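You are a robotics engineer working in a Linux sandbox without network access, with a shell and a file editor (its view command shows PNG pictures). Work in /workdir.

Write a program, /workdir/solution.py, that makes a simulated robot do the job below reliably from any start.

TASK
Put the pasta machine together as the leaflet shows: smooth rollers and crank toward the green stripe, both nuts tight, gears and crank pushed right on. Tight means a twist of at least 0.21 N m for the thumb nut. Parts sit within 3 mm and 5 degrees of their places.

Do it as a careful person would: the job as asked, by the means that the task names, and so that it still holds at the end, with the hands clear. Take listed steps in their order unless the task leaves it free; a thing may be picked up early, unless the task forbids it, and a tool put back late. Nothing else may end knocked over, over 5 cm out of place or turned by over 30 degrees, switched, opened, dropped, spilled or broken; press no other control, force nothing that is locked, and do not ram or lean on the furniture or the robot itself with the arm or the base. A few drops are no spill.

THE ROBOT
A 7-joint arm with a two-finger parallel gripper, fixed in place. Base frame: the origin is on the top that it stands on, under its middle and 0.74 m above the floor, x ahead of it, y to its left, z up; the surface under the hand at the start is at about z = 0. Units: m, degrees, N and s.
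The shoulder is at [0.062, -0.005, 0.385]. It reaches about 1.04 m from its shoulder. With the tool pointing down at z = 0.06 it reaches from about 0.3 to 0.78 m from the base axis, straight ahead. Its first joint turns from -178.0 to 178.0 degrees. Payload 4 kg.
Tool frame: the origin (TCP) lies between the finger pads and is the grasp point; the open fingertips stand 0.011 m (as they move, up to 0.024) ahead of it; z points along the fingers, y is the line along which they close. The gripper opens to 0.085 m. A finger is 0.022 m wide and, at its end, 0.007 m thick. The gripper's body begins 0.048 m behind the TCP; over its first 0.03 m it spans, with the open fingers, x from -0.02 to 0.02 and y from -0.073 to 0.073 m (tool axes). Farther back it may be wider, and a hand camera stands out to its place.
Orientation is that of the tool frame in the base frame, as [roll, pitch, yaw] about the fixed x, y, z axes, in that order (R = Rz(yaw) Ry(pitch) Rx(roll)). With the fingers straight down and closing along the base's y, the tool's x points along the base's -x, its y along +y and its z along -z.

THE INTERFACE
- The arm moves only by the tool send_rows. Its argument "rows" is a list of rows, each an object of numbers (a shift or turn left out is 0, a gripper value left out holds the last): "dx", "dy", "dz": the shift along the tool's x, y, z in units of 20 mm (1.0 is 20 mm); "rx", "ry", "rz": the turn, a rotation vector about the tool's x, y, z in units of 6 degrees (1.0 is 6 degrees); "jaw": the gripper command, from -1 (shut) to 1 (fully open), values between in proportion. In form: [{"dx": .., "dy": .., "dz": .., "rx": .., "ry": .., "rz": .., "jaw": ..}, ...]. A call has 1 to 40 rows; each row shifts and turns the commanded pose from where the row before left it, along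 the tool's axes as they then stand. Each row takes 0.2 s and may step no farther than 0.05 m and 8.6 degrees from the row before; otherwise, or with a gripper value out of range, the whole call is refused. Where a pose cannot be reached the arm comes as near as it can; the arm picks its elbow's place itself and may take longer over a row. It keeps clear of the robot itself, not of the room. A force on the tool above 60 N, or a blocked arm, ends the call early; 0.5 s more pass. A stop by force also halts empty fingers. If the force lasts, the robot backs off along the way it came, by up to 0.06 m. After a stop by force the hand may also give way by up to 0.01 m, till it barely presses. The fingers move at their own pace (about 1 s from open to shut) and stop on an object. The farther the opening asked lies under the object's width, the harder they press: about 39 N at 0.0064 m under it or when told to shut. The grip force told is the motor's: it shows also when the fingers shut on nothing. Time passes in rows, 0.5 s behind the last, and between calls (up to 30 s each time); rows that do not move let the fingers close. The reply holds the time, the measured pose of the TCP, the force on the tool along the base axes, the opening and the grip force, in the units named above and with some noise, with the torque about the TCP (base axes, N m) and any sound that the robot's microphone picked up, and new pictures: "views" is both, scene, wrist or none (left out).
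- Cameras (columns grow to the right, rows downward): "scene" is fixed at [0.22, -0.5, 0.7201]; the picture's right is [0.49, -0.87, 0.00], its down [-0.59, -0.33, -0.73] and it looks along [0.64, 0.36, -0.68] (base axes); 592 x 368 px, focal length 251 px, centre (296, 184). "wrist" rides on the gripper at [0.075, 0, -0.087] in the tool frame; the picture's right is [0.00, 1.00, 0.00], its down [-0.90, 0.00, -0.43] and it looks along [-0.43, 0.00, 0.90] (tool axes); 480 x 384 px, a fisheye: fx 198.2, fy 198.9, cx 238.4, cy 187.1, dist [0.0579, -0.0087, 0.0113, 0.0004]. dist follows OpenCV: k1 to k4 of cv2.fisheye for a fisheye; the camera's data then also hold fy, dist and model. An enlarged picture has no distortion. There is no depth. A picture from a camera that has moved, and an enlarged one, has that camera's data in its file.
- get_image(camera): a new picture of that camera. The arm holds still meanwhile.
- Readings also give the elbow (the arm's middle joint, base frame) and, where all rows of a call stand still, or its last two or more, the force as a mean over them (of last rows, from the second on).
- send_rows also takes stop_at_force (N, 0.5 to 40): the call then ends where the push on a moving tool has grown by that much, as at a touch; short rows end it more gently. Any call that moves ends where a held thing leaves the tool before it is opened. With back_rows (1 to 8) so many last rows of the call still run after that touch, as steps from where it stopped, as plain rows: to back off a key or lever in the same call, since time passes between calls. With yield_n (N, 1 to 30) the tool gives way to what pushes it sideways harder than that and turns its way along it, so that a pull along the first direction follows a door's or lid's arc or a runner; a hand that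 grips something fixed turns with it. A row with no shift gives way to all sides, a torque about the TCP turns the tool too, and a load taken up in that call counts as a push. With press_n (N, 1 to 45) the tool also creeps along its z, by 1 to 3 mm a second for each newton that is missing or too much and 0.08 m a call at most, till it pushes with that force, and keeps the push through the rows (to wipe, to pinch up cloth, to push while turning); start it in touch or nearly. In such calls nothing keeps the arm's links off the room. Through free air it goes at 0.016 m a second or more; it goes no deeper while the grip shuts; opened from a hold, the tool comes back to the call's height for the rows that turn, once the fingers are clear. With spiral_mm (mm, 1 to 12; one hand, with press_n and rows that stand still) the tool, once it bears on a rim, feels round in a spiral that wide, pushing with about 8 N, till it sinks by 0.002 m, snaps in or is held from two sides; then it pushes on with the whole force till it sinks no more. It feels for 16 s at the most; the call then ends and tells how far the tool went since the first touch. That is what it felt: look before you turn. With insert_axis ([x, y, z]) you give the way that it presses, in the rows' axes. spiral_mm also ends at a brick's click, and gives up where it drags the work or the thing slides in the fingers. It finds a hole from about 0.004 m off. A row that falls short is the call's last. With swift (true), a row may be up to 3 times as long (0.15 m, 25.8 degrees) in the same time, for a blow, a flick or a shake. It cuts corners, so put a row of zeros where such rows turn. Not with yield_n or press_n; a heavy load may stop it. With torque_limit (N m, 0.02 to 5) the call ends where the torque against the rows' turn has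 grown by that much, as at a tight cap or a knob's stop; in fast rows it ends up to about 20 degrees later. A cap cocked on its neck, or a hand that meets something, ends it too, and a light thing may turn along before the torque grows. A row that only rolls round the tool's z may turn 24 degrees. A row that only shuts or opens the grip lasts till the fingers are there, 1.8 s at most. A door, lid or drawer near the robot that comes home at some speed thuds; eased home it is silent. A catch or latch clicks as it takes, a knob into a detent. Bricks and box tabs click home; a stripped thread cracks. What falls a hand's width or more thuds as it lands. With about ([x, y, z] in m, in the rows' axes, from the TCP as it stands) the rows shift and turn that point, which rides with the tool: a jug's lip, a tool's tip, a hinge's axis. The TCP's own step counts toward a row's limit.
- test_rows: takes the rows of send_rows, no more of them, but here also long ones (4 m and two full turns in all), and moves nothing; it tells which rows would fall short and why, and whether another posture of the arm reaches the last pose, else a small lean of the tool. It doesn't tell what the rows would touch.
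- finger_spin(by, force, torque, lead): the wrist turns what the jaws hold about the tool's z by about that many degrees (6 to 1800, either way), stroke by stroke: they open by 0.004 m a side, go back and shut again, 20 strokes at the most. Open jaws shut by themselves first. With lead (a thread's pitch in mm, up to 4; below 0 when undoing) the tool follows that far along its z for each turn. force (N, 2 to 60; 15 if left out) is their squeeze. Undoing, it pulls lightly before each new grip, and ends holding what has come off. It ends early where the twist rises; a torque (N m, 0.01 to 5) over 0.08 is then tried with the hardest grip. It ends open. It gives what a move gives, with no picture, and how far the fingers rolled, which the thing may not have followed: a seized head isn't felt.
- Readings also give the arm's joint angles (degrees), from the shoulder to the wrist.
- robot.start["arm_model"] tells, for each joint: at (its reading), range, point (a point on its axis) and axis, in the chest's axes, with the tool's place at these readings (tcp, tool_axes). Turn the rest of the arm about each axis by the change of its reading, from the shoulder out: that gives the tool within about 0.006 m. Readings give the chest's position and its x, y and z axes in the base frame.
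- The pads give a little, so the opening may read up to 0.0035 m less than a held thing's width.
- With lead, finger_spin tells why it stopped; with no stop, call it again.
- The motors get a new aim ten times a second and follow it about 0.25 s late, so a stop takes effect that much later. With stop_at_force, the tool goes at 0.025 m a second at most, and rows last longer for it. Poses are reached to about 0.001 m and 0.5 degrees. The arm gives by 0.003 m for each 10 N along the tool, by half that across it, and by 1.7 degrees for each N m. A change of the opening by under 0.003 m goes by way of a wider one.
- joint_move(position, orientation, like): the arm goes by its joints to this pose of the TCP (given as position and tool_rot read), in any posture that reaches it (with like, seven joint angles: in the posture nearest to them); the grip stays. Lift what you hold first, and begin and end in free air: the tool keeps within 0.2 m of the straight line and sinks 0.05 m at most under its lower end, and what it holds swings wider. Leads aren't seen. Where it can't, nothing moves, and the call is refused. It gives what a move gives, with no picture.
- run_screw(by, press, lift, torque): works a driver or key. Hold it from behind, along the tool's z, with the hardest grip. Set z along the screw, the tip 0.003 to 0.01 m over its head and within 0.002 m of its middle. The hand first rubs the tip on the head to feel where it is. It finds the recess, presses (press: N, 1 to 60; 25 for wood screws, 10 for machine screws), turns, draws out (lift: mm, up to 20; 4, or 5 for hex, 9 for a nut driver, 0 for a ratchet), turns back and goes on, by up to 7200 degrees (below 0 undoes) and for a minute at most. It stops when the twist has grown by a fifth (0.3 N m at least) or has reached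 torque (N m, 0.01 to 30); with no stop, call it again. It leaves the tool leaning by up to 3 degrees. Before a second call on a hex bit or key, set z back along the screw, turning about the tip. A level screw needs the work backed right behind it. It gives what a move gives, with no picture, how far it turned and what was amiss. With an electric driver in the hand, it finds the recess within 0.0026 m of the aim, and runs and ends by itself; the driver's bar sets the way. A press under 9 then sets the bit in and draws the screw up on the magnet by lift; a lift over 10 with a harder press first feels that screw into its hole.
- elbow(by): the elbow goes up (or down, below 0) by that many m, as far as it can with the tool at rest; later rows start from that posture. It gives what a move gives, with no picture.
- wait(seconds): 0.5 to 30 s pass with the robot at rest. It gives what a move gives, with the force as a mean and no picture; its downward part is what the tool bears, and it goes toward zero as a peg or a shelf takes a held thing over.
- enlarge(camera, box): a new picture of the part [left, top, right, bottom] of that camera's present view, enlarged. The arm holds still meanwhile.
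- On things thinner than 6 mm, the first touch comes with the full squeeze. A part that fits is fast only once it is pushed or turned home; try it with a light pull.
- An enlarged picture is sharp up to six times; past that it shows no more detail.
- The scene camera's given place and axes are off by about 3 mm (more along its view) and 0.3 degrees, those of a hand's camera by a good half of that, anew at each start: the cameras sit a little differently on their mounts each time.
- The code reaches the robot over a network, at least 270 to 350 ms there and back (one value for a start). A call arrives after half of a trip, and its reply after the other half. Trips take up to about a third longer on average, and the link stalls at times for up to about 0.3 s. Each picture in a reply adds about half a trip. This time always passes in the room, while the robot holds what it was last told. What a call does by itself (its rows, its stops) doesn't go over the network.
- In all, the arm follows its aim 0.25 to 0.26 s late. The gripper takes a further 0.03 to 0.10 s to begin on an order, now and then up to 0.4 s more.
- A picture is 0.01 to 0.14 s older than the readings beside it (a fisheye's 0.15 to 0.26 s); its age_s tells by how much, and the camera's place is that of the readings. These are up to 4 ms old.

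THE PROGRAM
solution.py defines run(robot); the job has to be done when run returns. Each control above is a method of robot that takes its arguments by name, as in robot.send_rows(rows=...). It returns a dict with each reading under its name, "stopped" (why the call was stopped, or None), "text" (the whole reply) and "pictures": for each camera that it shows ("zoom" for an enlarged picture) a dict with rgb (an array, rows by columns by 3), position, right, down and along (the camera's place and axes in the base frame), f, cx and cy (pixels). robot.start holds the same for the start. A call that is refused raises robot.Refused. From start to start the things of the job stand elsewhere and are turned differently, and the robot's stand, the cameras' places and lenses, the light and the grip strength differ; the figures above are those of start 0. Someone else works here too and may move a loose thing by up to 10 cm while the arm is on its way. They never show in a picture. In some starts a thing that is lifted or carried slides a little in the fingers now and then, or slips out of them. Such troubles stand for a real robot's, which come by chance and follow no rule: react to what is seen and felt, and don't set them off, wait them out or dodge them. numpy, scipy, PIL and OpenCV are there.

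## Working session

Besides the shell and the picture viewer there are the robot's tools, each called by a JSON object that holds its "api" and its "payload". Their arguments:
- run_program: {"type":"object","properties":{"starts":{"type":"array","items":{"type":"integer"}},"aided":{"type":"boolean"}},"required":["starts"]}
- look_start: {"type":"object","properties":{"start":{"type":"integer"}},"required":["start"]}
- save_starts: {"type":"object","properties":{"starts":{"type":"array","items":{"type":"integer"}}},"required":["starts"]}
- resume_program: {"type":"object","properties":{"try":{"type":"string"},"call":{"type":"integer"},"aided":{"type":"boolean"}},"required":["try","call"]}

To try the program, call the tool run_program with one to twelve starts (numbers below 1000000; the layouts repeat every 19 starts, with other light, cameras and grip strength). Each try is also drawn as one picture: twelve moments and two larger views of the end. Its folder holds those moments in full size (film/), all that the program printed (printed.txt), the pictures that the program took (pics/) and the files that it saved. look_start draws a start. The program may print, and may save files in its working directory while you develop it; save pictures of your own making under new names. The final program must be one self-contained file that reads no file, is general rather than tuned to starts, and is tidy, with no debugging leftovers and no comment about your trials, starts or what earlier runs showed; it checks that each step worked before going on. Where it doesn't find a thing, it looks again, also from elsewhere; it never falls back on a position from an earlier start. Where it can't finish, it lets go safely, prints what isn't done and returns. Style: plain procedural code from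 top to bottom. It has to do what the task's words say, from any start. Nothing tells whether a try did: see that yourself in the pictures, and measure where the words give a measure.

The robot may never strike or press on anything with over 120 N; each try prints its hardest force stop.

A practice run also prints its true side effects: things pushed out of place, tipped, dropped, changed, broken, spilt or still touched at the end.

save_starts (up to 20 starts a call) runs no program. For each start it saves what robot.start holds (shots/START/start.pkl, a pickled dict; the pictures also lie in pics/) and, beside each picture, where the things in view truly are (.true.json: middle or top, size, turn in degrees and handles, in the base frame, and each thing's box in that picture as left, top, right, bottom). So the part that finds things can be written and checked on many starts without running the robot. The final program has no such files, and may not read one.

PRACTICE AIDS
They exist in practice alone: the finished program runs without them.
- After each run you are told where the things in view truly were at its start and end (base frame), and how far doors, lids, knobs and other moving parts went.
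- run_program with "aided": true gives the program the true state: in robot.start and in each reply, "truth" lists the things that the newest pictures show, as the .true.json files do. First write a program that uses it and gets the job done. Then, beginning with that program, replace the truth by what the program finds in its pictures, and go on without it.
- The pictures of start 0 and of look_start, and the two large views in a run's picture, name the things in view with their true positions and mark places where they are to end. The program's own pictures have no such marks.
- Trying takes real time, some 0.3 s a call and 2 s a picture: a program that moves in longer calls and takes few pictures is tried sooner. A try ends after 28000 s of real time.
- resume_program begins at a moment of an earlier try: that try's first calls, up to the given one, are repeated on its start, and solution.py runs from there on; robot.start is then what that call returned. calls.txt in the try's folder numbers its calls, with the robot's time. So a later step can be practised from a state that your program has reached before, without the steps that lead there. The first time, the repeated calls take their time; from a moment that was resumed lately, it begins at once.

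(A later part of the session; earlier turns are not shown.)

```bash
cd /workdir && wc -l src/*.py m1.py dry.py mk.py && cat src/a_geo.py src/b_shapes.py
```

```text
    87 src/a_geo.py
   232 src/b_shapes.py
    84 src/c_arm.py
   128 src/d_travel.py
    52 src/dbg.py
   223 src/e_see.py
   125 src/f_machine.py
   275 src/g_survey.py
   274 src/g_zstray.py
   284 src/h_plan.py
   203 src/i_hand.py
   195 src/j_steps.py
    71 m1.py
    71 dry.py
    11 mk.py
  2315 total
import functools
import itertools
import re

import cv2
import numpy as np
from scipy.ndimage import gaussian_filter, maximum_filter
from scipy.spatial.transform import Rotation

X, Y, Z = np.eye(3)
MM = 0.001

# The robot, its last reading, the hand camera's correction and all that is known of the table.
S = {}


class Trouble(Exception):
    """A step did not work."""


class Dropped(Trouble):
    """The part has left the fingers."""


# ---------------------------------------------------------------- poses (4 x 4 matrices)

def unit(v):
    return v / np.maximum(np.linalg.norm(v, axis=-1, keepdims=True), 1e-12)


def shift(x=0.0, y=0.0, z=0.0):
    T = np.eye(4)
    T[:3, 3] = x, y, z
    return T


def turn(axis, degrees):
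    x, y, z = axis
    K = np.array([[0, -z, y], [z, 0, -x], [-y, x, 0]])
    a = np.radians(degrees)
    T = np.eye(4)
    T[:3, :3] += np.sin(a) * K + (1 - np.cos(a)) * K @ K
    return T


def pose(place, axes):
    T = shift(*place)
    T[:3, :3] = axes
    return T


def twist(v):
    return pose(v[:3], Rotation.from_rotvec(v[3:]).as_matrix())


def untwist(T):
    return np.r_[T[:3, 3], Rotation.from_matrix(T[:3, :3]).as_rotvec()]


def inv(T):
    return pose(-T[:3, :3].T @ T[:3, 3], T[:3, :3].T)


def apply(T, points):
    return np.asarray(points) @ T[:3, :3].T + T[:3, 3]


def flat(x, y, yaw, z=0.0):
    return shift(x, y, z) @ turn(Z, yaw)


def heading(T):
    return np.degrees(np.arctan2(T[1, 0], T[0, 0]))


def apart(A, B):
    """Distance (m) and angle (degrees) between two poses."""
    d = untwist(inv(A) @ B)
    return np.linalg.norm(d[:3]), np.degrees(np.linalg.norm(d[3:]))


def across(axis):
    u = unit(np.cross(axis, Z if abs(axis[2]) < 0.9 else X))
    return u, np.cross(axis, u)


DOWN = turn(Y, 180)


# ---------------------------------------------------------------- shapes of the parts (written in mm)
# A shape has edges to look for (lines, rings, the sides of rods), convex solids that hide them
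# and boxes that the hand keeps clear of. A part lies on its z = 0.

def new_shape():
    return {"lines": [], "rings": [], "rods": [], "solids": [], "boxes": []}


def add_lines(shape, corners, closed=True):
    corners = np.array(corners, float) * MM
    for i in range(len(corners) - (0 if closed else 1)):
        shape["lines"].append((corners[i], corners[(i + 1) % len(corners)]))


def add_ring(shape, middle, axis, radius):
    shape["rings"].append((np.array(middle) * MM, axis, radius * MM))


def add_prism(shape, profile, x):
    for end in x:
        add_lines(shape, [(end, y, z) for y, z in profile])
    for y, z in profile:
        add_lines(shape, [(x[0], y, z), (x[1], y, z)], False)


def box(x, y, z):
    return np.sort(np.array([x, y, z], float), axis=1).T * MM


def box_solid(corners):
    return np.vstack([np.eye(3), -np.eye(3)]), np.r_[corners[1], -corners[0]]


def add_block(shape, x, y, z, edges=True):
    shape["boxes"].append(box(x, y, z))
    shape["solids"].append(box_solid(box(x, y, z)))
    if edges:
        add_prism(shape, [(y[0], z[0]), (y[1], z[0]), (y[1], z[1]), (y[0], z[1])], x)


def add_rod(shape, a, b, radius, rims=(True, True)):
    axis = unit(np.array(b, float) - a)
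    for end, rim in zip((a, b), rims):
        if rim:
            add_ring(shape, end, axis, radius)
    a, b, radius = np.array(a) * MM, np.array(b) * MM, radius * MM
    shape["rods"].append((a, b, radius))
    u, v = across(axis)
    angles = np.arange(12) * np.pi / 6
    normals = np.outer(np.cos(angles), u) + np.outer(np.sin(angles), v)
    shape["solids"].append((np.vstack([normals, axis, -axis]), np.r_[normals @ a + 0.966 * radius, axis @ b, -axis @ a]))
    width = radius * (1 - np.abs(axis))
    shape["boxes"].append(np.array([np.minimum(a, b) - width, np.maximum(a, b) + width]))


def base_shape():
    shape = new_shape()
    add_block(shape, (-107, 107), (-74.7, 74.7), (0, 10), False)
    add_lines(shape, [(-107, -74.7, 10), (107, -74.7, 10), (107, 74.7, 10), (-107, 74.7, 10)])
    for side in (-1, 1):
        add_lines(shape, [(60 * side, -62.5, 10.2), (60 * side, -73, 10.2)], False)
        add_rod(shape, (80 * side, 0, 10), (80 * side, 0, 168.8), 4, (False, False))
        add_ring(shape, (80 * side, 0, 169.8), Z, 3)
    return shape


def frame_shape():
    shape = new_shape()
    profile = [(-62, 5), (-62, 124)]
    for y in (-47, -22, 22, 47):
        profile += [(y - 6.8, 124), (y - 4.55, 119), (y - 4.55, 101), (y + 4.55, 101), (y + 4.55, 119), (y + 6.8, 124)]
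    add_prism(shape, profile + [(62, 124), (62, 5)], (-8, 8))
    add_ring(shape, (0, 0, 124), Z, 4.55)
    add_block(shape, (-14, 14), (-62, 62), (0, 4))
    for y, z in (((-62, 62), (0, 18)), ((-62, 62), (82, 101)), ((-62, -48), (18, 82)), ((-12, 12), (18, 82)), ((48, 62), (18, 82))):
        add_block(shape, (-8, 8), y, z, False)
    for side in (-1, 1):
        add_prism(shape, [(12 * side, 18), (48 * side, 18), (48 * side, 82), (12 * side, 82)], (-8, 8))
    for y in ((-62, -51.6), (-42.4, -26.6), (-17.4, 17.4), (26.6, 42.4), (51.6, 62)):
        add_block(shape, (-8, 8), y, (101, 124), False)
    return shape


def chute_shape():
    shape = new_shape()
    add_prism(shape, [(-55, 0), (-55, 4), (-6, 42), (-6, 62), (6, 62), (6, 42), (55, 4), (55, 0)], (-64, 64))
    add_block(shape, (-64, 64), (-6, 6), (0, 62), False)
    slope = unit(np.array([0, 38, 49]))
    depth = slope @ [0, 55, 4]
    shape["solids"].append((np.array([slope, slope * [1, -1, 1], X, -X, -Z]), np.array([depth, depth, 64, 64, 0]) * MM))
    shape["boxes"] += [box((-64, 64), (-y, y), (0, z)) for y, z in ((55, 17), (38, 30), (22, 42))]
    return shape


def roller_shape():
    shape = new_shape()
    add_rod(shape, (-71, 0, 12), (71, 0, 12), 12)
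    for side in (-1, 1):
        add_rod(shape, (71 * side, 0, 12), (108 * side, 0, 12), 4, (False, True))
    return shape


def bar_shape():
    shape = new_shape()
    add_block(shape, (-8, 8), (-62, 62), (13.5, 22.5))
    add_ring(shape, (0, 0, 22.5), Z, 4.85)
    for y in (-47, -22, 22, 47):
        add_block(shape, (-8, 8), (y - 3.8, y + 3.8), (0, 13.5))
    return shape


def tie_shape():
    shape = new_shape()
    add_block(shape, (-94, 94), (-9, 9), (0, 10))
    for side in (-1, 1):
        add_ring(shape, (80 * side, 0, 10), Z, 4.8)
    return shape


def nut_shape():
    shape = new_shape()
    add_rod(shape, (0, 0, 0), (0, 0, 14), 13.7)
    for z in (0, 14):
        add_ring(shape, (0, 0, z), Z, 4.3)
    return shape


def moved_shape(shape, T):
    """A shape in other axes, which must lie square to its own."""
    R = T[:3, :3]
    return {"lines": [apply(T, line) for line in shape["lines"]],
            "rings": [(apply(T, middle), R @ axis, radius) for middle, axis, radius in shape["rings"]],
            "rods": [(apply(T, a), apply(T, b), radius) for a, b, radius in shape["rods"]],
            "solids": [(normals @ R.T, offsets + normals @ R.T @ T[:3, 3]) for normals, offsets in shape["solids"]],
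            "boxes": [np.sort(apply(T, corners), axis=0) for corners in shape["boxes"]]}


def wheel_shape(spin=None):
    """A gear that stands on its rim: plain, or with its teeth turned by so many degrees."""
    shape = new_shape()
    add_rod(shape, (-7, 0, 12), (7, 0, 12), 13 if spin is None else 11, (spin is None,) * 2)
    shape["boxes"] = [box((-7, 7), (-12, 12), (0, 24))]
    for side in (-1, 1):
        add_ring(shape, (7 * side, 0, 12), X, 4.3)
    if spin is not None:
        shape["rods"] = []
        teeth = [shift(z=0.012) @ turn(X, spin + k * 360 / 14) for k in range(14)]
        flanks = np.array([(0, 10.7, -1.4), (0, 13.4, -0.8), (0, 13.4, 0.8), (0, 10.7, 1.4)]) * MM
        add_prism(shape, np.vstack([apply(T, flanks) for T in teeth])[:, 1:] / MM, (-7, 7))
        tooth = dict(new_shape(), solids=[box_solid(box((-7, 7), (0, 13.4), (-1, 1)))])
        shape["solids"] += [moved_shape(tooth, T)["solids"][0] for T in teeth]
    return shape


def crank_shape():
    shape = new_shape()
    add_rod(shape, (0, 0, 10), (28, 0, 10), 10)
    add_block(shape, (23, 28), (8, 78), (3.5, 16.5))
    add_rod(shape, (28.5, 70, 10), (74.3, 70, 10), 9.9)
    add_ring(shape, (78, 70, 10), X, 7)
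    shape["boxes"][-1][1, 0] = 0.078
    return shape


def leaflet_shape():
    shape = new_shape()
    add_lines(shape, [(-210, 60, 110), (-210, 0, 2), (210, 0, 2), (210, 60, 110)], False)
    shape["boxes"] += [box((-213, 213), (0.52 * z - 5, 230), (z, z + 36)) for z in range(0, 288, 36)]
    return shape


ON_RIM = shift(z=0.012) @ turn(Y, 90) @ shift(z=-0.007)
CRANK_OVER = shift(z=0.01) @ turn(X, 180) @ shift(z=-0.01)
OTHER_WAY_UP = {"wheel": ON_RIM, "crank over": CRANK_OVER}
SHAPES = {"base": base_shape(), "frame": frame_shape(), "chute": chute_shape(), "smooth": roller_shape(),
          "grooved": roller_shape(), "bar": bar_shape(), "tie": tie_shape(), "nut": nut_shape(), "wheel": wheel_shape(),
          "gear": moved_shape(wheel_shape(), inv(ON_RIM)), "crank": crank_shape(),
          "crank over": moved_shape(crank_shape(), CRANK_OVER), "leaflet": leaflet_shape()}
NAMES = {"frame": "side frame", "chute": "chute", "smooth": "smooth roller", "grooved": "grooved roller", "bar": "bearing bar",
         "tie": "tie bar", "nut": "thumb nut", "gear": "gear", "crank": "crank"}
TEETH = {"wheel": [wheel_shape(spin) for spin in np.arange(0, 25, 1.5)]}
TEETH["gear"] = [moved_shape(shape, inv(ON_RIM)) for shape in TEETH["wheel"]]


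def fingertip(gap):
    """How far the fingertips stand ahead of the tool's origin."""
    return 0.011 + 0.057 * (np.sqrt(1 - ((gap / 2 - 0.0053) / 0.057) ** 2) - 0.76)


def finger_boxes(gap):
    tip, half = fingertip(gap) / MM, gap / 2 / MM
    boxes = []
    for side in (-1, 1):
        boxes += [box((-11, 11), (side * half, side * (half + 7)), (tip - 38, tip)),
                  box((-8, 8), (side * half, side * (half + 14)), (tip - 40, tip - 6)),
                  box((-15, 15), (side * half, side * (half + 31)), (tip - 62, tip - 38)),
                  box((-20, 20), (side * min(half, 15), side * min(half + 42, 75)), (-52, tip - 60))]
    return boxes


def hand_boxes(gap):
    wide = min(58 + gap / 3 / MM, 75)
    return finger_boxes(gap) + [box((-20, 20), (-wide, wide), (-98, -48)), box((-40, 40), (-44, 44), (-150, -96)),
                                box((-57, -33), (-35, 35), (-123, -83)), box((62, 99), (-15, 15), (-118, -81)),
                                box((30, 88), (-47, 47), (-200, -128)), box((-48, 48), (-48, 48), (-360, -150))]


def placed(T, boxes):
    """Boxes as middles, axes and half sizes in the base frame."""
    boxes = np.array(boxes)
    return apply(T, boxes.mean(1)), np.tile(T[:3, :3].T, (len(boxes), 1, 1)), (boxes[:, 1] - boxes[:, 0]) / 2


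def joined(groups):
    return tuple(np.concatenate(items) for items in zip(*groups))


def clearance(first, second):
    """The least gap between two sets of placed boxes (by separating axes); below 0 they overlap."""
    reach = np.linalg.norm(first[2], axis=1)[:, None] + np.linalg.norm(second[2], axis=1)
    i, j = np.nonzero(np.linalg.norm(first[0][:, None] - second[0], axis=2) < reach + 0.04)
    if not len(i):
        return 0.04
    a, b = first[1][i], second[1][j]
    mixed = np.cross(a[:, :, None], b[:, None]).reshape(-1, 9, 3)
    axes = np.concatenate([a, b, unit(mixed + 1e-9 * a[:, :1])], axis=1)
    gaps = np.abs(np.einsum("nkd,nd->nk", axes, first[0][i] - second[0][j]))
    gaps -= np.einsum("nke,ne->nk", np.abs(axes @ a.transpose(0, 2, 1)), first[2][i])
    gaps -= np.einsum("nke,ne->nk", np.abs(axes @ b.transpose(0, 2, 1)), second[2][j])
    return min(gaps.max(1).min(), 0.04)
```

```bash
cd /workdir && cat src/c_arm.py src/d_travel.py
```

```text
# ---------------------------------------------------------------- the arm

SHOULDER = np.array([0.06, 0.0, 0.385])
UPPER_ARM, FOREARM, HAND = 0.4208, 0.3143, 0.3096
JOINT_LOW = np.array([-115, -15, -170, 16, -120, 10, -163])
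JOINT_HIGH = np.array([86, 120, 170, 142, 120, 113, 163])
CAMERA = pose([0.075, 0, -0.087], [[0, -0.9021, -0.4315], [1, 0, 0], [0, -0.4315, 0.9021]])


def joints_for(T, slack=0):
    """Elbow-up joint angles for a tool pose, or None where it is out of easy reach."""
    w = T[:3, 3] - HAND * T[:3, 2] - SHOULDER
    d = np.linalg.norm(w)
    if not 0.2 < d < UPPER_ARM + FOREARM:
        return None
    j1 = np.degrees(np.arctan2(w[1], w[0]))
    j2 = 90 - np.degrees(np.arcsin(w[2] / d) + np.arccos((UPPER_ARM**2 + d * d - FOREARM**2) / (2 * UPPER_ARM * d)))
    j4 = 180 - np.degrees(np.arccos((UPPER_ARM**2 + FOREARM**2 - d * d) / (2 * UPPER_ARM * FOREARM)))
    W = (turn(Z, j1) @ turn(Y, j2 + j4))[:3, :3].T @ T[:3, :3]
    j5 = -np.degrees(np.arctan2(W[1, 2], W[0, 2]))
    j6 = np.degrees(np.arccos(np.clip(W[2, 2], -1, 1)))
    j7 = np.degrees(np.arctan2(W[2, 1], W[2, 0]))
    q = np.array([j1, j2, 0, j4, j5, j6, j7])
    return q if np.all((q > JOINT_LOW - slack) & (q < JOINT_HIGH + slack)) else None


def tool_at(q):
    T = shift(*SHOULDER) @ turn(Z, q[0]) @ turn(Y, q[1]) @ shift(z=UPPER_ARM) @ turn(Z, -q[2])
    T = T @ turn(Y, q[3]) @ shift(z=FOREARM) @ turn(Z, -q[4]) @ turn(Y, q[5])
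    return T @ turn(Z, 180 - q[6]) @ shift(z=HAND)


def note(reply):
    """Keep the readings of a reply."""
    S["reply"] = reply
    S["tool"] = pose(reply["position"], Rotation.from_euler("xyz", reply["tool_rot"], degrees=True).as_matrix())
    S["gap"] = reply["finger_gap"]
    S["force"] = np.array(reply["contact_force"])
    S["joints"] = np.array(reply["joint angles"])
    trace(reply)
    return reply


def rows_between(A, B, step, swing):
    distance, angle = apart(A, B)
    n = int(max(1, np.ceil(distance / step), np.ceil(angle / swing)))
    d = untwist(inv(A) @ B)
    rows = []
    for i in range(n):
        move = Rotation.from_rotvec(-d[3:] * i / n).apply(d[:3]) / n / 0.02
        spin = np.degrees(d[3:]) / n / 6
        rows.append(dict(zip(("dx", "dy", "dz", "rx", "ry", "rz"), np.r_[move, spin].tolist())))
    return rows


def send(rows, **options):
    for i in range(0, len(rows), 40):
        reply = note(S["robot"].send_rows(rows=rows[i:i + 40], **options))
        if reply["stopped"]:
            break
    return reply["stopped"]


def follow(poses, step=0.04, swing=8.0, rest=0, **options):
    """Go through the poses in straight lines; returns why the arm stopped early, if it did."""
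    rows = []
    for A, B in zip([S["tool"]] + poses[:-1], poses):
        rows += rows_between(A, B, step, swing)
    return send(rows + [{"dz": 0.0}] * rest, **options)


def holding():
    return -0.004 < S["gap"] - S["width"] < 0.0025


def still_holding():
    if S["held"] and not holding():
        raise Dropped("it slipped from the fingers")


def set_gap(gap):
    return send([{"jaw": float(np.clip(gap / 0.0425 - 1, -1, 1))}])


# ---------------------------------------------------------------- moving among the things

TABLE = box((-1500, 1500), (-1500, 1500), (-100, 0))
STAND = [box((-92, 122), (-132, 227), (0, 102)), box((8, 112), (-52, 52), (0, 450)), box((-100, -10), (125, 215), (0, 1200))]


def obstacles(without=None, floor=0.0):
    """All that the hand keeps clear of; loose things count as a little larger than they are."""
    groups = [placed(shift(z=floor), [TABLE]), placed(np.eye(4), STAND)]
    for part in S["parts"]:
        if part is not S["held"] and part is not without:
            middles, axes, halves = placed(part["pose"], SHAPES[part["kind"]]["boxes"])
            groups.append((middles, axes, halves + (0 if part["fitted"] else 0.002)))
    return joined(groups)


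def tallest_loose():
    loose = [part for part in S["parts"] if not part["fitted"] and part is not S["held"] and part["kind"] != "leaflet"]
    return max([corners_of(SHAPES[part["kind"]], part["pose"])[:, 2].max() for part in loose] + [0.0])


def moving_boxes(T, gap, with_load=True):
    groups = [placed(T, hand_boxes(gap))]
    q = joints_for(T, 30)
    if q is not None:
        elbow = shift(*SHOULDER) @ turn(Z, q[0]) @ turn(Y, q[1]) @ shift(z=UPPER_ARM) @ turn(Y, q[3])
        groups.append(placed(elbow, [box((-48, 48), (-60, 60), (0, 314))]))
    if with_load and S["held"]:
        groups.append(placed(T @ S["grip"], SHAPES[S["held"]["kind"]]["boxes"]))
    return joined(groups)


def lifted(T, height):
    """The pose raised, and drawn in toward the shoulder where the arm would be too short."""
    T = shift(z=height) @ T
    w = T[:3, 3] - HAND * T[:3, 2] - SHOULDER
    out = np.hypot(w[0], w[1])
    excess = out - np.sqrt(max(0.722**2 - w[2] ** 2, 0.01))
    return shift(*(-w[:2] / out * excess)) @ T if height > 0 and excess > 0 else T


def kept_low(path, lowest, gap, world):
    """The path brought down, so that a load is raised only where it has to pass over something."""
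    heights = []
    for T in path:
        while T[2, 3] - 0.02 > lowest and joints_for(shift(z=-0.02) @ T) is not None:
            if clearance(moving_boxes(shift(z=-0.02) @ T, gap), world) < 0.022:
                break
            T = shift(z=-0.02) @ T
        heights.append(T[2, 3])
    heights = maximum_filter(np.r_[heights[:-1], path[-1][2, 3]], 5)
    heights = np.minimum(np.maximum.accumulate(heights), np.maximum.accumulate(heights[::-1])[::-1])
    return [shift(z=min(height - T[2, 3], 0)) @ T for height, T in zip(heights, path)]


def route(A, B, gap):
    """Poses from A to B, along the joints' own way and as low as is safely clear of everything."""
    qa, qb = joints_for(A, 5), joints_for(B, 5)
    if qa is None or qb is None:
        return None
    far = np.linalg.norm(A[:2, 3] - B[:2, 3]) > 0.05
    world = obstacles(floor=tallest_loose() * far)
    n = int(np.clip(max(np.abs(qa - qb).max() / 7, apart(A, B)[0] / 0.025), 2, 60))
    level = [tool_at(qa + (qb - qa) * k / n) for k in range(n + 1)]
    ends = min(clearance(moving_boxes(T, gap), obstacles()) for T in (A, B))
    best = None
    for rise in np.arange(0, 0.36, 0.025):
        top = min(A[2, 3], B[2, 3]) + rise
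        path = [lifted(T, max(top - T[2, 3], 0)) for T in level]
        if any(joints_for(T, 5) is None for T in path):
            continue
        room = min(clearance(moving_boxes(T, gap), world) for T in path)
        if best is None or room > best[0] + 0.002:
            best = room, path
        if room >= 0.022 or (room >= ends - 0.001 > 0.004 and not far):
            break
    if best is None or best[0] < min(0.008, ends - 0.001):
        return None
    path = kept_low(best[1], min(A[2, 3], B[2, 3]), gap, world) if S["held"] else best[1]
    return [T for T in path if apart(T, A)[0] + apart(T, A)[1] > 1e-4] + [B]


def swing_to(T):
    """Go to a pose by the joints, in the elbow-up posture; both ends must be well clear."""
    angles = Rotation.from_matrix(T[:3, :3]).as_euler("xyz", degrees=True)
    try:
        note(S["robot"].joint_move(position=T[:3, 3].tolist(), orientation=angles.tolist(), like=joints_for(T, 8).tolist()))
    except S["robot"].Refused as refusal:
        log("refused", refusal)
        return False
    return True


def tidy_elbow():
    """Bring the elbow back up over the arm where it has wandered aside."""
    q = joints_for(S["tool"], 5)
    if q is not None and np.abs(q - S["joints"]).max() > 25:
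        note(S["robot"].elbow(by=0.3))


def travel(T):
    """Go to a pose over everything that is in the way."""
    for attempt in range(3):
        tidy_elbow()
        path = route(S["tool"], T, max(S["gap"], 0.012))
        if path is None:
            raise Trouble("no clear way for the hand")
        stopped = follow(path, step=0.035, swing=7.5, rest=1)
        if stopped:
            send([{"dz": 0.0}] * 3)
        still_holding()
        if stopped:
            raise Trouble("the hand was stopped on its way: " + stopped)
        distance, angle = apart(S["tool"], T)
        if distance < 0.004 and angle < 2:
            return
    raise Trouble("the hand did not get there")


def settle(T):
    """Work off the error that is left after a move, where it is more than the joints' play."""
    for attempt in range(2):
        distance, angle = apart(S["tool"], T)
        if distance < 0.0008 and angle < 0.6:
            return
        follow([S["tool"] @ twist(untwist(inv(S["tool"]) @ T) * 0.7)], rest=1)
```

```bash
cd /workdir && cat src/e_see.py src/f_machine.py
```

```text
# ---------------------------------------------------------------- pictures, and fitting shapes to their edges

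def view_of(picture):
    axes = Rotation.from_matrix(np.stack([picture["right"], picture["down"], picture["along"]], 1)).as_matrix()
    tones = cv2.GaussianBlur(np.sqrt(picture["rgb"].astype(np.float32) + 4) * 10, (0, 0), 0.7)
    return {"told": pose(picture["position"], axes), "f": np.array([picture["f"], picture.get("fy", picture["f"])]),
            "middle": np.array([picture["cx"], picture["cy"]]) - 0.5, "dist": picture.get("dist"),
            "rgb": picture["rgb"], "tones": tones, "gap": S["gap"]}


def hues_only(view):
    """The view with brightness left out, so that glints and shadows make no edges."""
    logs = np.log(cv2.GaussianBlur(view["rgb"].astype(np.float32), (0, 0), 1.0) + 10)
    return dict(view, tones=150 * (logs - logs.mean(2, keepdims=True)))


def camera_of(view):
    return view["told"] @ twist(S["mount"])


def tool_of(view):
    return view["told"] @ inv(CAMERA)


def project(view, points):
    """Pixels of points given in the camera's own axes."""
    if view["dist"] is None:
        return view["f"] * points[..., :2] / np.maximum(points[..., 2:], 1e-3) + view["middle"]
    off = np.linalg.norm(points[..., :2], axis=-1, keepdims=True) + 1e-9
    angle = np.arctan2(off, points[..., 2:])
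    bent = angle * (1 + sum(k * angle ** (2 * i + 2) for i, k in enumerate(view["dist"])))
    return view["f"] * points[..., :2] * bent / off + view["middle"]


def inside(view, pixels, border=3):
    height, width = view["rgb"].shape[:2]
    return np.all((pixels > border) & (pixels < np.array([width, height]) - 1 - border), axis=-1)


def sample(image, pixels):
    pixels = pixels.astype(np.float32)
    return cv2.remap(image, pixels[..., 0], pixels[..., 1], cv2.INTER_LINEAR, borderMode=cv2.BORDER_REPLICATE)


def photograph(points, name="zoom"):
    """An enlarged picture from the hand's camera that takes in the given points."""
    pixels = project(S["lens"], apply(inv(S["tool"] @ CAMERA), points))
    low, high = np.clip(pixels.min(0), 20, [400, 320]), np.clip(pixels.max(0), 60, [460, 364])
    distance = np.linalg.norm(apply(inv(S["tool"] @ CAMERA), points).mean(0))
    middle, half = (low + high) / 2, np.maximum((high - low) / 2 + 4, np.array([38, 30]) * max(1, 0.3 / distance))
    frame = np.clip(np.r_[middle - half, middle + half], 0, [480, 384, 480, 384])
    picture = S["robot"].enlarge(camera="wrist", box=[int(v) for v in frame])["pictures"]["zoom"]
    keep(name, picture)
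    return view_of(picture)


def corners_of(shape, T, margin=0.0):
    boxes = np.array(shape["boxes"]) + np.array([[-margin], [margin]])
    pick = np.indices((2, 2, 2)).reshape(3, -1).T
    return apply(T, boxes[:, pick, np.arange(3)].reshape(-1, 3))


def outline(shape, eye, step):
    """Points along a shape's edges as seen from the eye, and the edges' directions there."""
    lines = list(shape["lines"])
    for a, b, radius in shape["rods"]:
        axis = unit(b - a)
        out = eye - a - axis * ((eye - a) @ axis)
        sine = radius / max(np.linalg.norm(out), radius * 1.01)
        for side in (-1, 1):
            offset = radius * (unit(out) * sine + side * np.cross(axis, unit(out)) * np.sqrt(1 - sine**2))
            lines.append((a + offset, b + offset))
    points, directions = [], []
    for a, b in lines:
        n = max(1, int(np.linalg.norm(b - a) / step))
        points.append(a + np.outer((np.arange(n) + 0.5) / n, b - a))
        directions.append(np.tile(unit(b - a), (n, 1)))
    for middle, axis, radius in shape["rings"]:
        u, v = across(axis)
        angles = np.linspace(0, 2 * np.pi, max(24, int(9 * radius / step)), endpoint=False)
        points.append(middle + radius * (np.outer(np.cos(angles), u) + np.outer(np.sin(angles), v)))
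        directions.append(np.outer(-np.sin(angles), u) + np.outer(np.cos(angles), v))
    return np.vstack(points), np.vstack(directions)


def first_hit(eye, rays, solids, shrink=0.0):
    """After how many lengths of each ray the nearest of the solids begins."""
    result = np.full(len(rays), np.inf)
    for normals, offsets in solids:
        rate = rays @ normals.T
        t = (offsets - shrink - normals @ eye) / np.where(np.abs(rate) < 1e-12, 1e-12, rate)
        enter, leave = np.maximum(np.where(rate < 0, t, 0).max(1), 0), np.where(rate >= 0, t, np.inf).min(1)
        result = np.where(enter < leave, np.minimum(result, enter), result)
    return result


def hidden(points, eye, solids, shrink=0.0003):
    return first_hit(eye, points - eye, solids, shrink) < 1


def behind_hand(view, points):
    to_tool = inv(tool_of(view))
    solids = [box_solid(b) for b in finger_boxes(view["gap"]) + [box((-20, 20), (-70, 70), (-90, -48))]]
    return hidden(apply(to_tool, points), apply(to_tool, camera_of(view)[:3, 3]), solids, -0.001)


def visible_edges(shape, T, view, others=(), step=0.002):
    """The points of a shape's edges that a view shows, in the shape's axes, with their directions."""
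    eye = camera_of(view)[:3, 3]
    points, directions = outline(shape, apply(inv(T), eye), step)
    world = apply(T, points)
    seen = inside(view, project(view, apply(inv(camera_of(view)), world)))
    seen &= ~hidden(points, apply(inv(T), eye), shape["solids"]) & ~behind_hand(view, world)
    for other in others:
        back = inv(other["pose"])
        seen &= ~hidden(apply(back, world), apply(back, eye), SHAPES[other["kind"]]["solids"])
    return points[seen], directions[seen]


def pixels_and_normals(view, T, points, directions):
    to_camera = inv(camera_of(view)) @ T
    pixels = project(view, apply(to_camera, points))
    along = unit(project(view, apply(to_camera, points + directions * 1e-4)) - pixels)
    return pixels, along[:, ::-1] * [1, -1]


def nearest_edges(view, pixels, normals, reach):
    """For each pixel, how far along its normal the likeliest edge lies, and how strong that is."""
    steps = np.arange(-np.ceil(reach) - 1.5, np.ceil(reach) + 1.6, 0.5)
    line = pixels[:, None] + steps[:, None] * normals[:, None]
    along = normals[:, None, ::-1] * [1, -1]
    profile = sum(sample(view["tones"], line + k * along) for k in (-1.5, 0, 1.5)) / 3
    slope = np.linalg.norm(profile[:, 2:] - profile[:, :-2], axis=2)
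    before, here, after, steps = slope[:, :-2], slope[:, 1:-1], slope[:, 2:], steps[2:-2]
    score = np.where((here >= before) & (here >= after), np.sqrt(here) * np.exp(-(steps / reach) ** 2), 0)
    at = np.arange(len(score)), score.argmax(1)
    bend = np.minimum(before[at] - 2 * here[at] + after[at], -1e-6)
    return steps[at[1]] + 0.25 * np.clip((before[at] - after[at]) / bend, -1, 1), np.where(score[at] > 0, here[at], 0)


ON_TABLE = np.eye(6)[[0, 1, 5]]


def fit(shape, T, views, free=ON_TABLE, others=(), reaches=(8, 5, 3, 2, 2), calibrate=False, give=0.01):
    """Move a shape along the free twists till its edges lie on those in the views.

    Returns the pose and the share of its edges that were found.
    """
    spread = np.where(np.linalg.norm(free[:, 3:], axis=1) < 0.5, give, 15 * give)
    if calibrate:
        spread = np.r_[spread, [0.0015] * 3, [0.003] * 3]
    gone = np.r_[np.zeros(len(free)), S["mount"] if calibrate else []]
    share = 0.0
    for reach in reaches:
        slopes, misses, strengths = [], [], []
        for view in views:
            points, directions = visible_edges(shape, T, view, others)
            if len(points) < 4:
                continue
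            pixels, normals = pixels_and_normals(view, T, points, directions)
            miss, strength = nearest_edges(view, pixels, normals, reach)
            to_camera = inv(camera_of(view)) @ T
            moved = [to_camera @ twist(way * 1e-5) for way in free]
            if calibrate:
                moved += [twist(-way * 1e-5) @ to_camera for way in np.eye(6)]
            slopes.append(np.stack([((project(view, apply(M, points)) - pixels) * normals).sum(1) / 1e-5 for M in moved], 1))
            misses.append(miss)
            strengths.append(strength)
        if not slopes:
            return T, 0.0
        J, miss, strength = np.vstack(slopes), np.concatenate(misses), np.concatenate(strengths)
        x = np.zeros(len(spread))
        for _ in range(6):
            weight = np.clip((strength - 2) / 8, 0, 1) / (1 + ((miss - J @ x) / (reach / 4)) ** 2) / (reach / 2) ** 2
            x = np.linalg.solve(J.T @ (J * weight[:, None]) + np.diag(spread**-2.0), J.T @ (weight * miss) - gone / spread**2)
        gone = gone + x
        T = T @ twist(x[:len(free)] @ free)
        if calibrate:
            S["mount"] = gone[-6:]
        share = np.mean((np.abs(miss - J @ x) < 1.3) & (strength > 4))
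    return T, share


def fit_close(kind, T, views, free, others=(), give=0.01):
    """Fit a part to near views; a gear first by its outline, then tooth by tooth."""
    if kind not in TEETH:
        return fit(SHAPES[kind], T, views, free, others, give=give)
    reaches = (16, 10, 6, 4) if len(views) == 1 else (6, 4)
    T = fit(SHAPES[kind], T, [hues_only(view) for view in views], free, others, reaches, give=3 * give)[0]
    shape = max(TEETH[kind], key=lambda shape: fit(shape, T, views, free, others, (4, 2), give=give)[1])
    return fit(shape, T, views, free, others, (4, 3, 2, 2), give=give)


def look_from(target, distance, lowest=0.0, heading_near=None, slant=25):
    """A clear, reachable tool pose whose camera looks down on the target, best one first."""
    world = obstacles()
    toward_robot = np.degrees(np.arctan2(SHOULDER[1] - target[1], SHOULDER[0] - target[0]))
    now = joints_for(S["tool"], 12)
    options = []
    for lean in (0, 12, -12, 24, -24, 36):
        outward = turn(Z, toward_robot) @ turn(Y, lean) @ turn(Z, -toward_robot)
        for back in sorted({0, lean / 2, lean}, key=abs):
            if abs(back) > slant:
                continue
            eye = target + apply(turn(Z, toward_robot) @ turn(Y, back), Z * distance)
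            for yaw in range(0, 360, 15):
                T = outward @ turn(Z, yaw) @ DOWN
                T[:3, 3] = eye - T[:3, :3] @ CAMERA[:3, 3]
                sight = unit(apply(inv(T @ CAMERA), target))
                q = joints_for(T)
                if q is None or T[2, 3] < lowest or abs(sight[0]) > 0.35 or not -0.5 < sight[1] < -0.15:
                    continue
                if heading_near is None:
                    swing = abs(q[6] - (0 if now is None else now[6])) / 12
                else:
                    swing = abs((heading(T) - heading_near + 180) % 360 - 180) / 2
                options.append((abs(lean) / 2 + abs(back) + swing, T))
    for cost, T in sorted(options, key=lambda option: option[0]):
        if clearance(moving_boxes(T, S["gap"]), world) > 0.022:
            return T
    return None


# ---------------------------------------------------------------- finding the machine's base

def green_stripes(view, camera):
    """Poses that the base would have for each green strip in a view, the likeliest first."""
    x, y = np.meshgrid(np.arange(0.15, 0.95, 0.002), np.arange(-0.65, 0.65, 0.002))
    points = apply(inv(camera), np.stack([x, y, np.full_like(x, 0.01)], -1))
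    pixels = project(view, points)
    top = sample(view["rgb"], pixels).astype(np.float32) + 8
    seen = inside(view, pixels) & (points[..., 2] > 0.1)
    green = np.log(top[..., 1] / np.maximum(top[..., 0], top[..., 2])) * seen
    mask = cv2.morphologyEx((green > 0.08).astype(np.uint8), cv2.MORPH_CLOSE, np.ones((15, 15), np.uint8))
    count, labels = cv2.connectedComponents(mask)
    found = []
    for label in range(1, count):
        spots = np.c_[x[labels == label], y[labels == label]]
        if len(spots) < 40:
            continue
        sizes, axes = np.linalg.eigh(np.cov(spots.T))
        width, length = np.sqrt(12 * np.abs(sizes))
        if width > 0.035 or not 0.07 < length < 0.16:
            continue
        sides = []
        for flip in (0, 180):
            T = flat(*spots.mean(0), np.degrees(np.arctan2(axes[1, 1], axes[0, 1])) + flip) @ shift(y=0.068)
            plate = apply(T, [(a, b, 0.01) for a in np.linspace(-0.06, 0.06, 7) for b in np.linspace(-0.04, 0.04, 7)])
            sides.append((np.median(sample(view["rgb"], project(view, apply(inv(camera), plate))[None])[..., 0]), flip, T))
        found.append((abs(length - 0.12), min(sides)[2]))
    return [T for error, T in sorted(found, key=lambda item: item[0])]


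def twists(ways):
    poses = np.tile(np.eye(4), (len(ways), 1, 1))
    poses[:, :3, :3], poses[:, :3, 3] = Rotation.from_rotvec(ways[:, 3:]).as_matrix(), ways[:, :3]
    return poses


def apply_each(poses, points):
    return points @ poses[:, :3, :3].transpose(0, 2, 1) + poses[:, None, :3, 3]


def edges_to_match(shape, T, views, others, blur, most=200):
    """For each view that shows a shape: the view, its edges, and points of the shape's edges with the way that they run."""
    matches = []
    for view in views:
        points, directions = visible_edges(shape, T, view, others, 0.003)
        if len(points) >= 4:
            every = max(1, len(points) // most)
            nx, ny = pixels_and_normals(view, T, points[::every], directions[::every])[1].T
            field = cv2.GaussianBlur(edge_field(view["tones"]), (0, 0), blur)
            matches.append((view, field, points[::every], np.stack([nx * nx - ny * ny, 2 * nx * ny], 1)))
    return matches


def contrast(matches, poses):
    """How much contrast the edges lie on, for each of some poses close to the one that they were drawn for."""
    score = np.zeros(len(poses))
    for view, field, points, normals in matches:
        pixels = project(view, apply_each(inv(camera_of(view)) @ poses, points))
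        score += (sample(field, pixels) * normals).sum(2).mean(1) / len(matches)
    return score


def slide_to_edges(shape, T, views, ranges, free=ON_TABLE, others=(), blur=2.0):
    """Try a grid of small moves; returns the poses whose edges lie on more contrast than those next to them, best first."""
    poses = T @ twists(np.stack(np.meshgrid(*ranges, indexing="ij"), -1).reshape(-1, len(ranges)) @ free)
    score = contrast(edges_to_match(shape, T, views, others, blur), poses)
    peaks = np.nonzero(maximum_filter(score.reshape([len(steps) for steps in ranges]), 3).ravel() == score)[0]
    return list(poses[peaks[np.argsort(-score[peaks])][:4]])


def edge_field(tones):
    """Each pixel's edge as a vector at twice the angle of its normal; strong edges all count alike."""
    gx, gy = cv2.Sobel(tones, cv2.CV_32F, 1, 0) / 8, cv2.Sobel(tones, cv2.CV_32F, 0, 1) / 8
    xx, yy, xy = (gx * gx).sum(2), (gy * gy).sum(2), (gx * gy).sum(2)
    return np.stack([xx - yy, 2 * xy], -1) / (xx + yy + 25)[..., None]


def span(half, step):
    return np.arange(-round(half / step), round(half / step) + 1) * step


def find_base():
    """Find the base by its stripe, then fit it and the camera's mounting to views from all round."""
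    shape = SHAPES["base"]
    follow([lifted(S["tool"], max(0.41 - S["tool"][2, 3], 0))])
    for spot in ((0.5, 0), (0.45, 0.3), (0.45, -0.3), (0.65, 0)):
        T = look_from(np.r_[spot, 0], 0.48, 0.38)
        if T is None or not swing_to(T):
            continue
        wide = S["robot"].get_image(camera="wrist")["pictures"]["wrist"]
        keep("wide", wide)
        guesses = green_stripes(view_of(wide), camera_of(view_of(wide)))
        scene = view_of(S["robot"].start["pictures"]["scene"])
        for guess in (guesses[:2] + green_stripes(scene, scene["told"])[:1]):
            T = look_from(guess[:3, 3], 0.44, 0.33)
            if T is None:
                continue
            travel(T)
            view = photograph(corners_of(shape, guess, 0.03), "base")
            guess = (green_stripes(view, camera_of(view)) + [guess])[0]
            view = hues_only(view)
            guess = slide_to_edges(shape, guess, [view], (span(0.012, 0.002), span(0.008, 0.002), span(0.07, 0.014)))[0]
            guess, share = fit(shape, guess, [view])
            log("base guess", fmt(guess), share)
            if share > 0.35:
                return guess
    raise Trouble("the base with its green stripe was not found")


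def calibrate(guess):
    shape = SHAPES["base"]
    views = []
    azimuth = np.degrees(np.arctan2(guess[1, 3], guess[0, 3] - SHOULDER[0]))
    for swing in (-135, -45, 45, 135) if S["joints"][6] < 0 else (135, 45, -45, -135):
        travel(flat(*guess[:2, 3], azimuth + swing - 180, 0.24) @ DOWN @ shift(x=-0.03))
        send([{"dz": 0.0}] * 2)
        views.append(photograph(apply(guess, [(x, y, 0.01) for x in (-0.11, 0.11) for y in (-0.08, 0.08)]), "cal"))
        for side in (-1, 1):
            views.append(photograph(apply(guess, [(0.08 * side, 0, 0.16)]), "caltip"))
    T, share = fit(shape, guess, [hues_only(view) for view in views[::3]], reaches=(12, 8, 5, 3), calibrate=True)
    T, share = fit(shape, T, views, reaches=(4, 3, 2.5, 2, 2), calibrate=True)
    log("cal", fmt(T), share, S["mount"][:3] * 1000, np.degrees(S["mount"][3:]))
    return T
```

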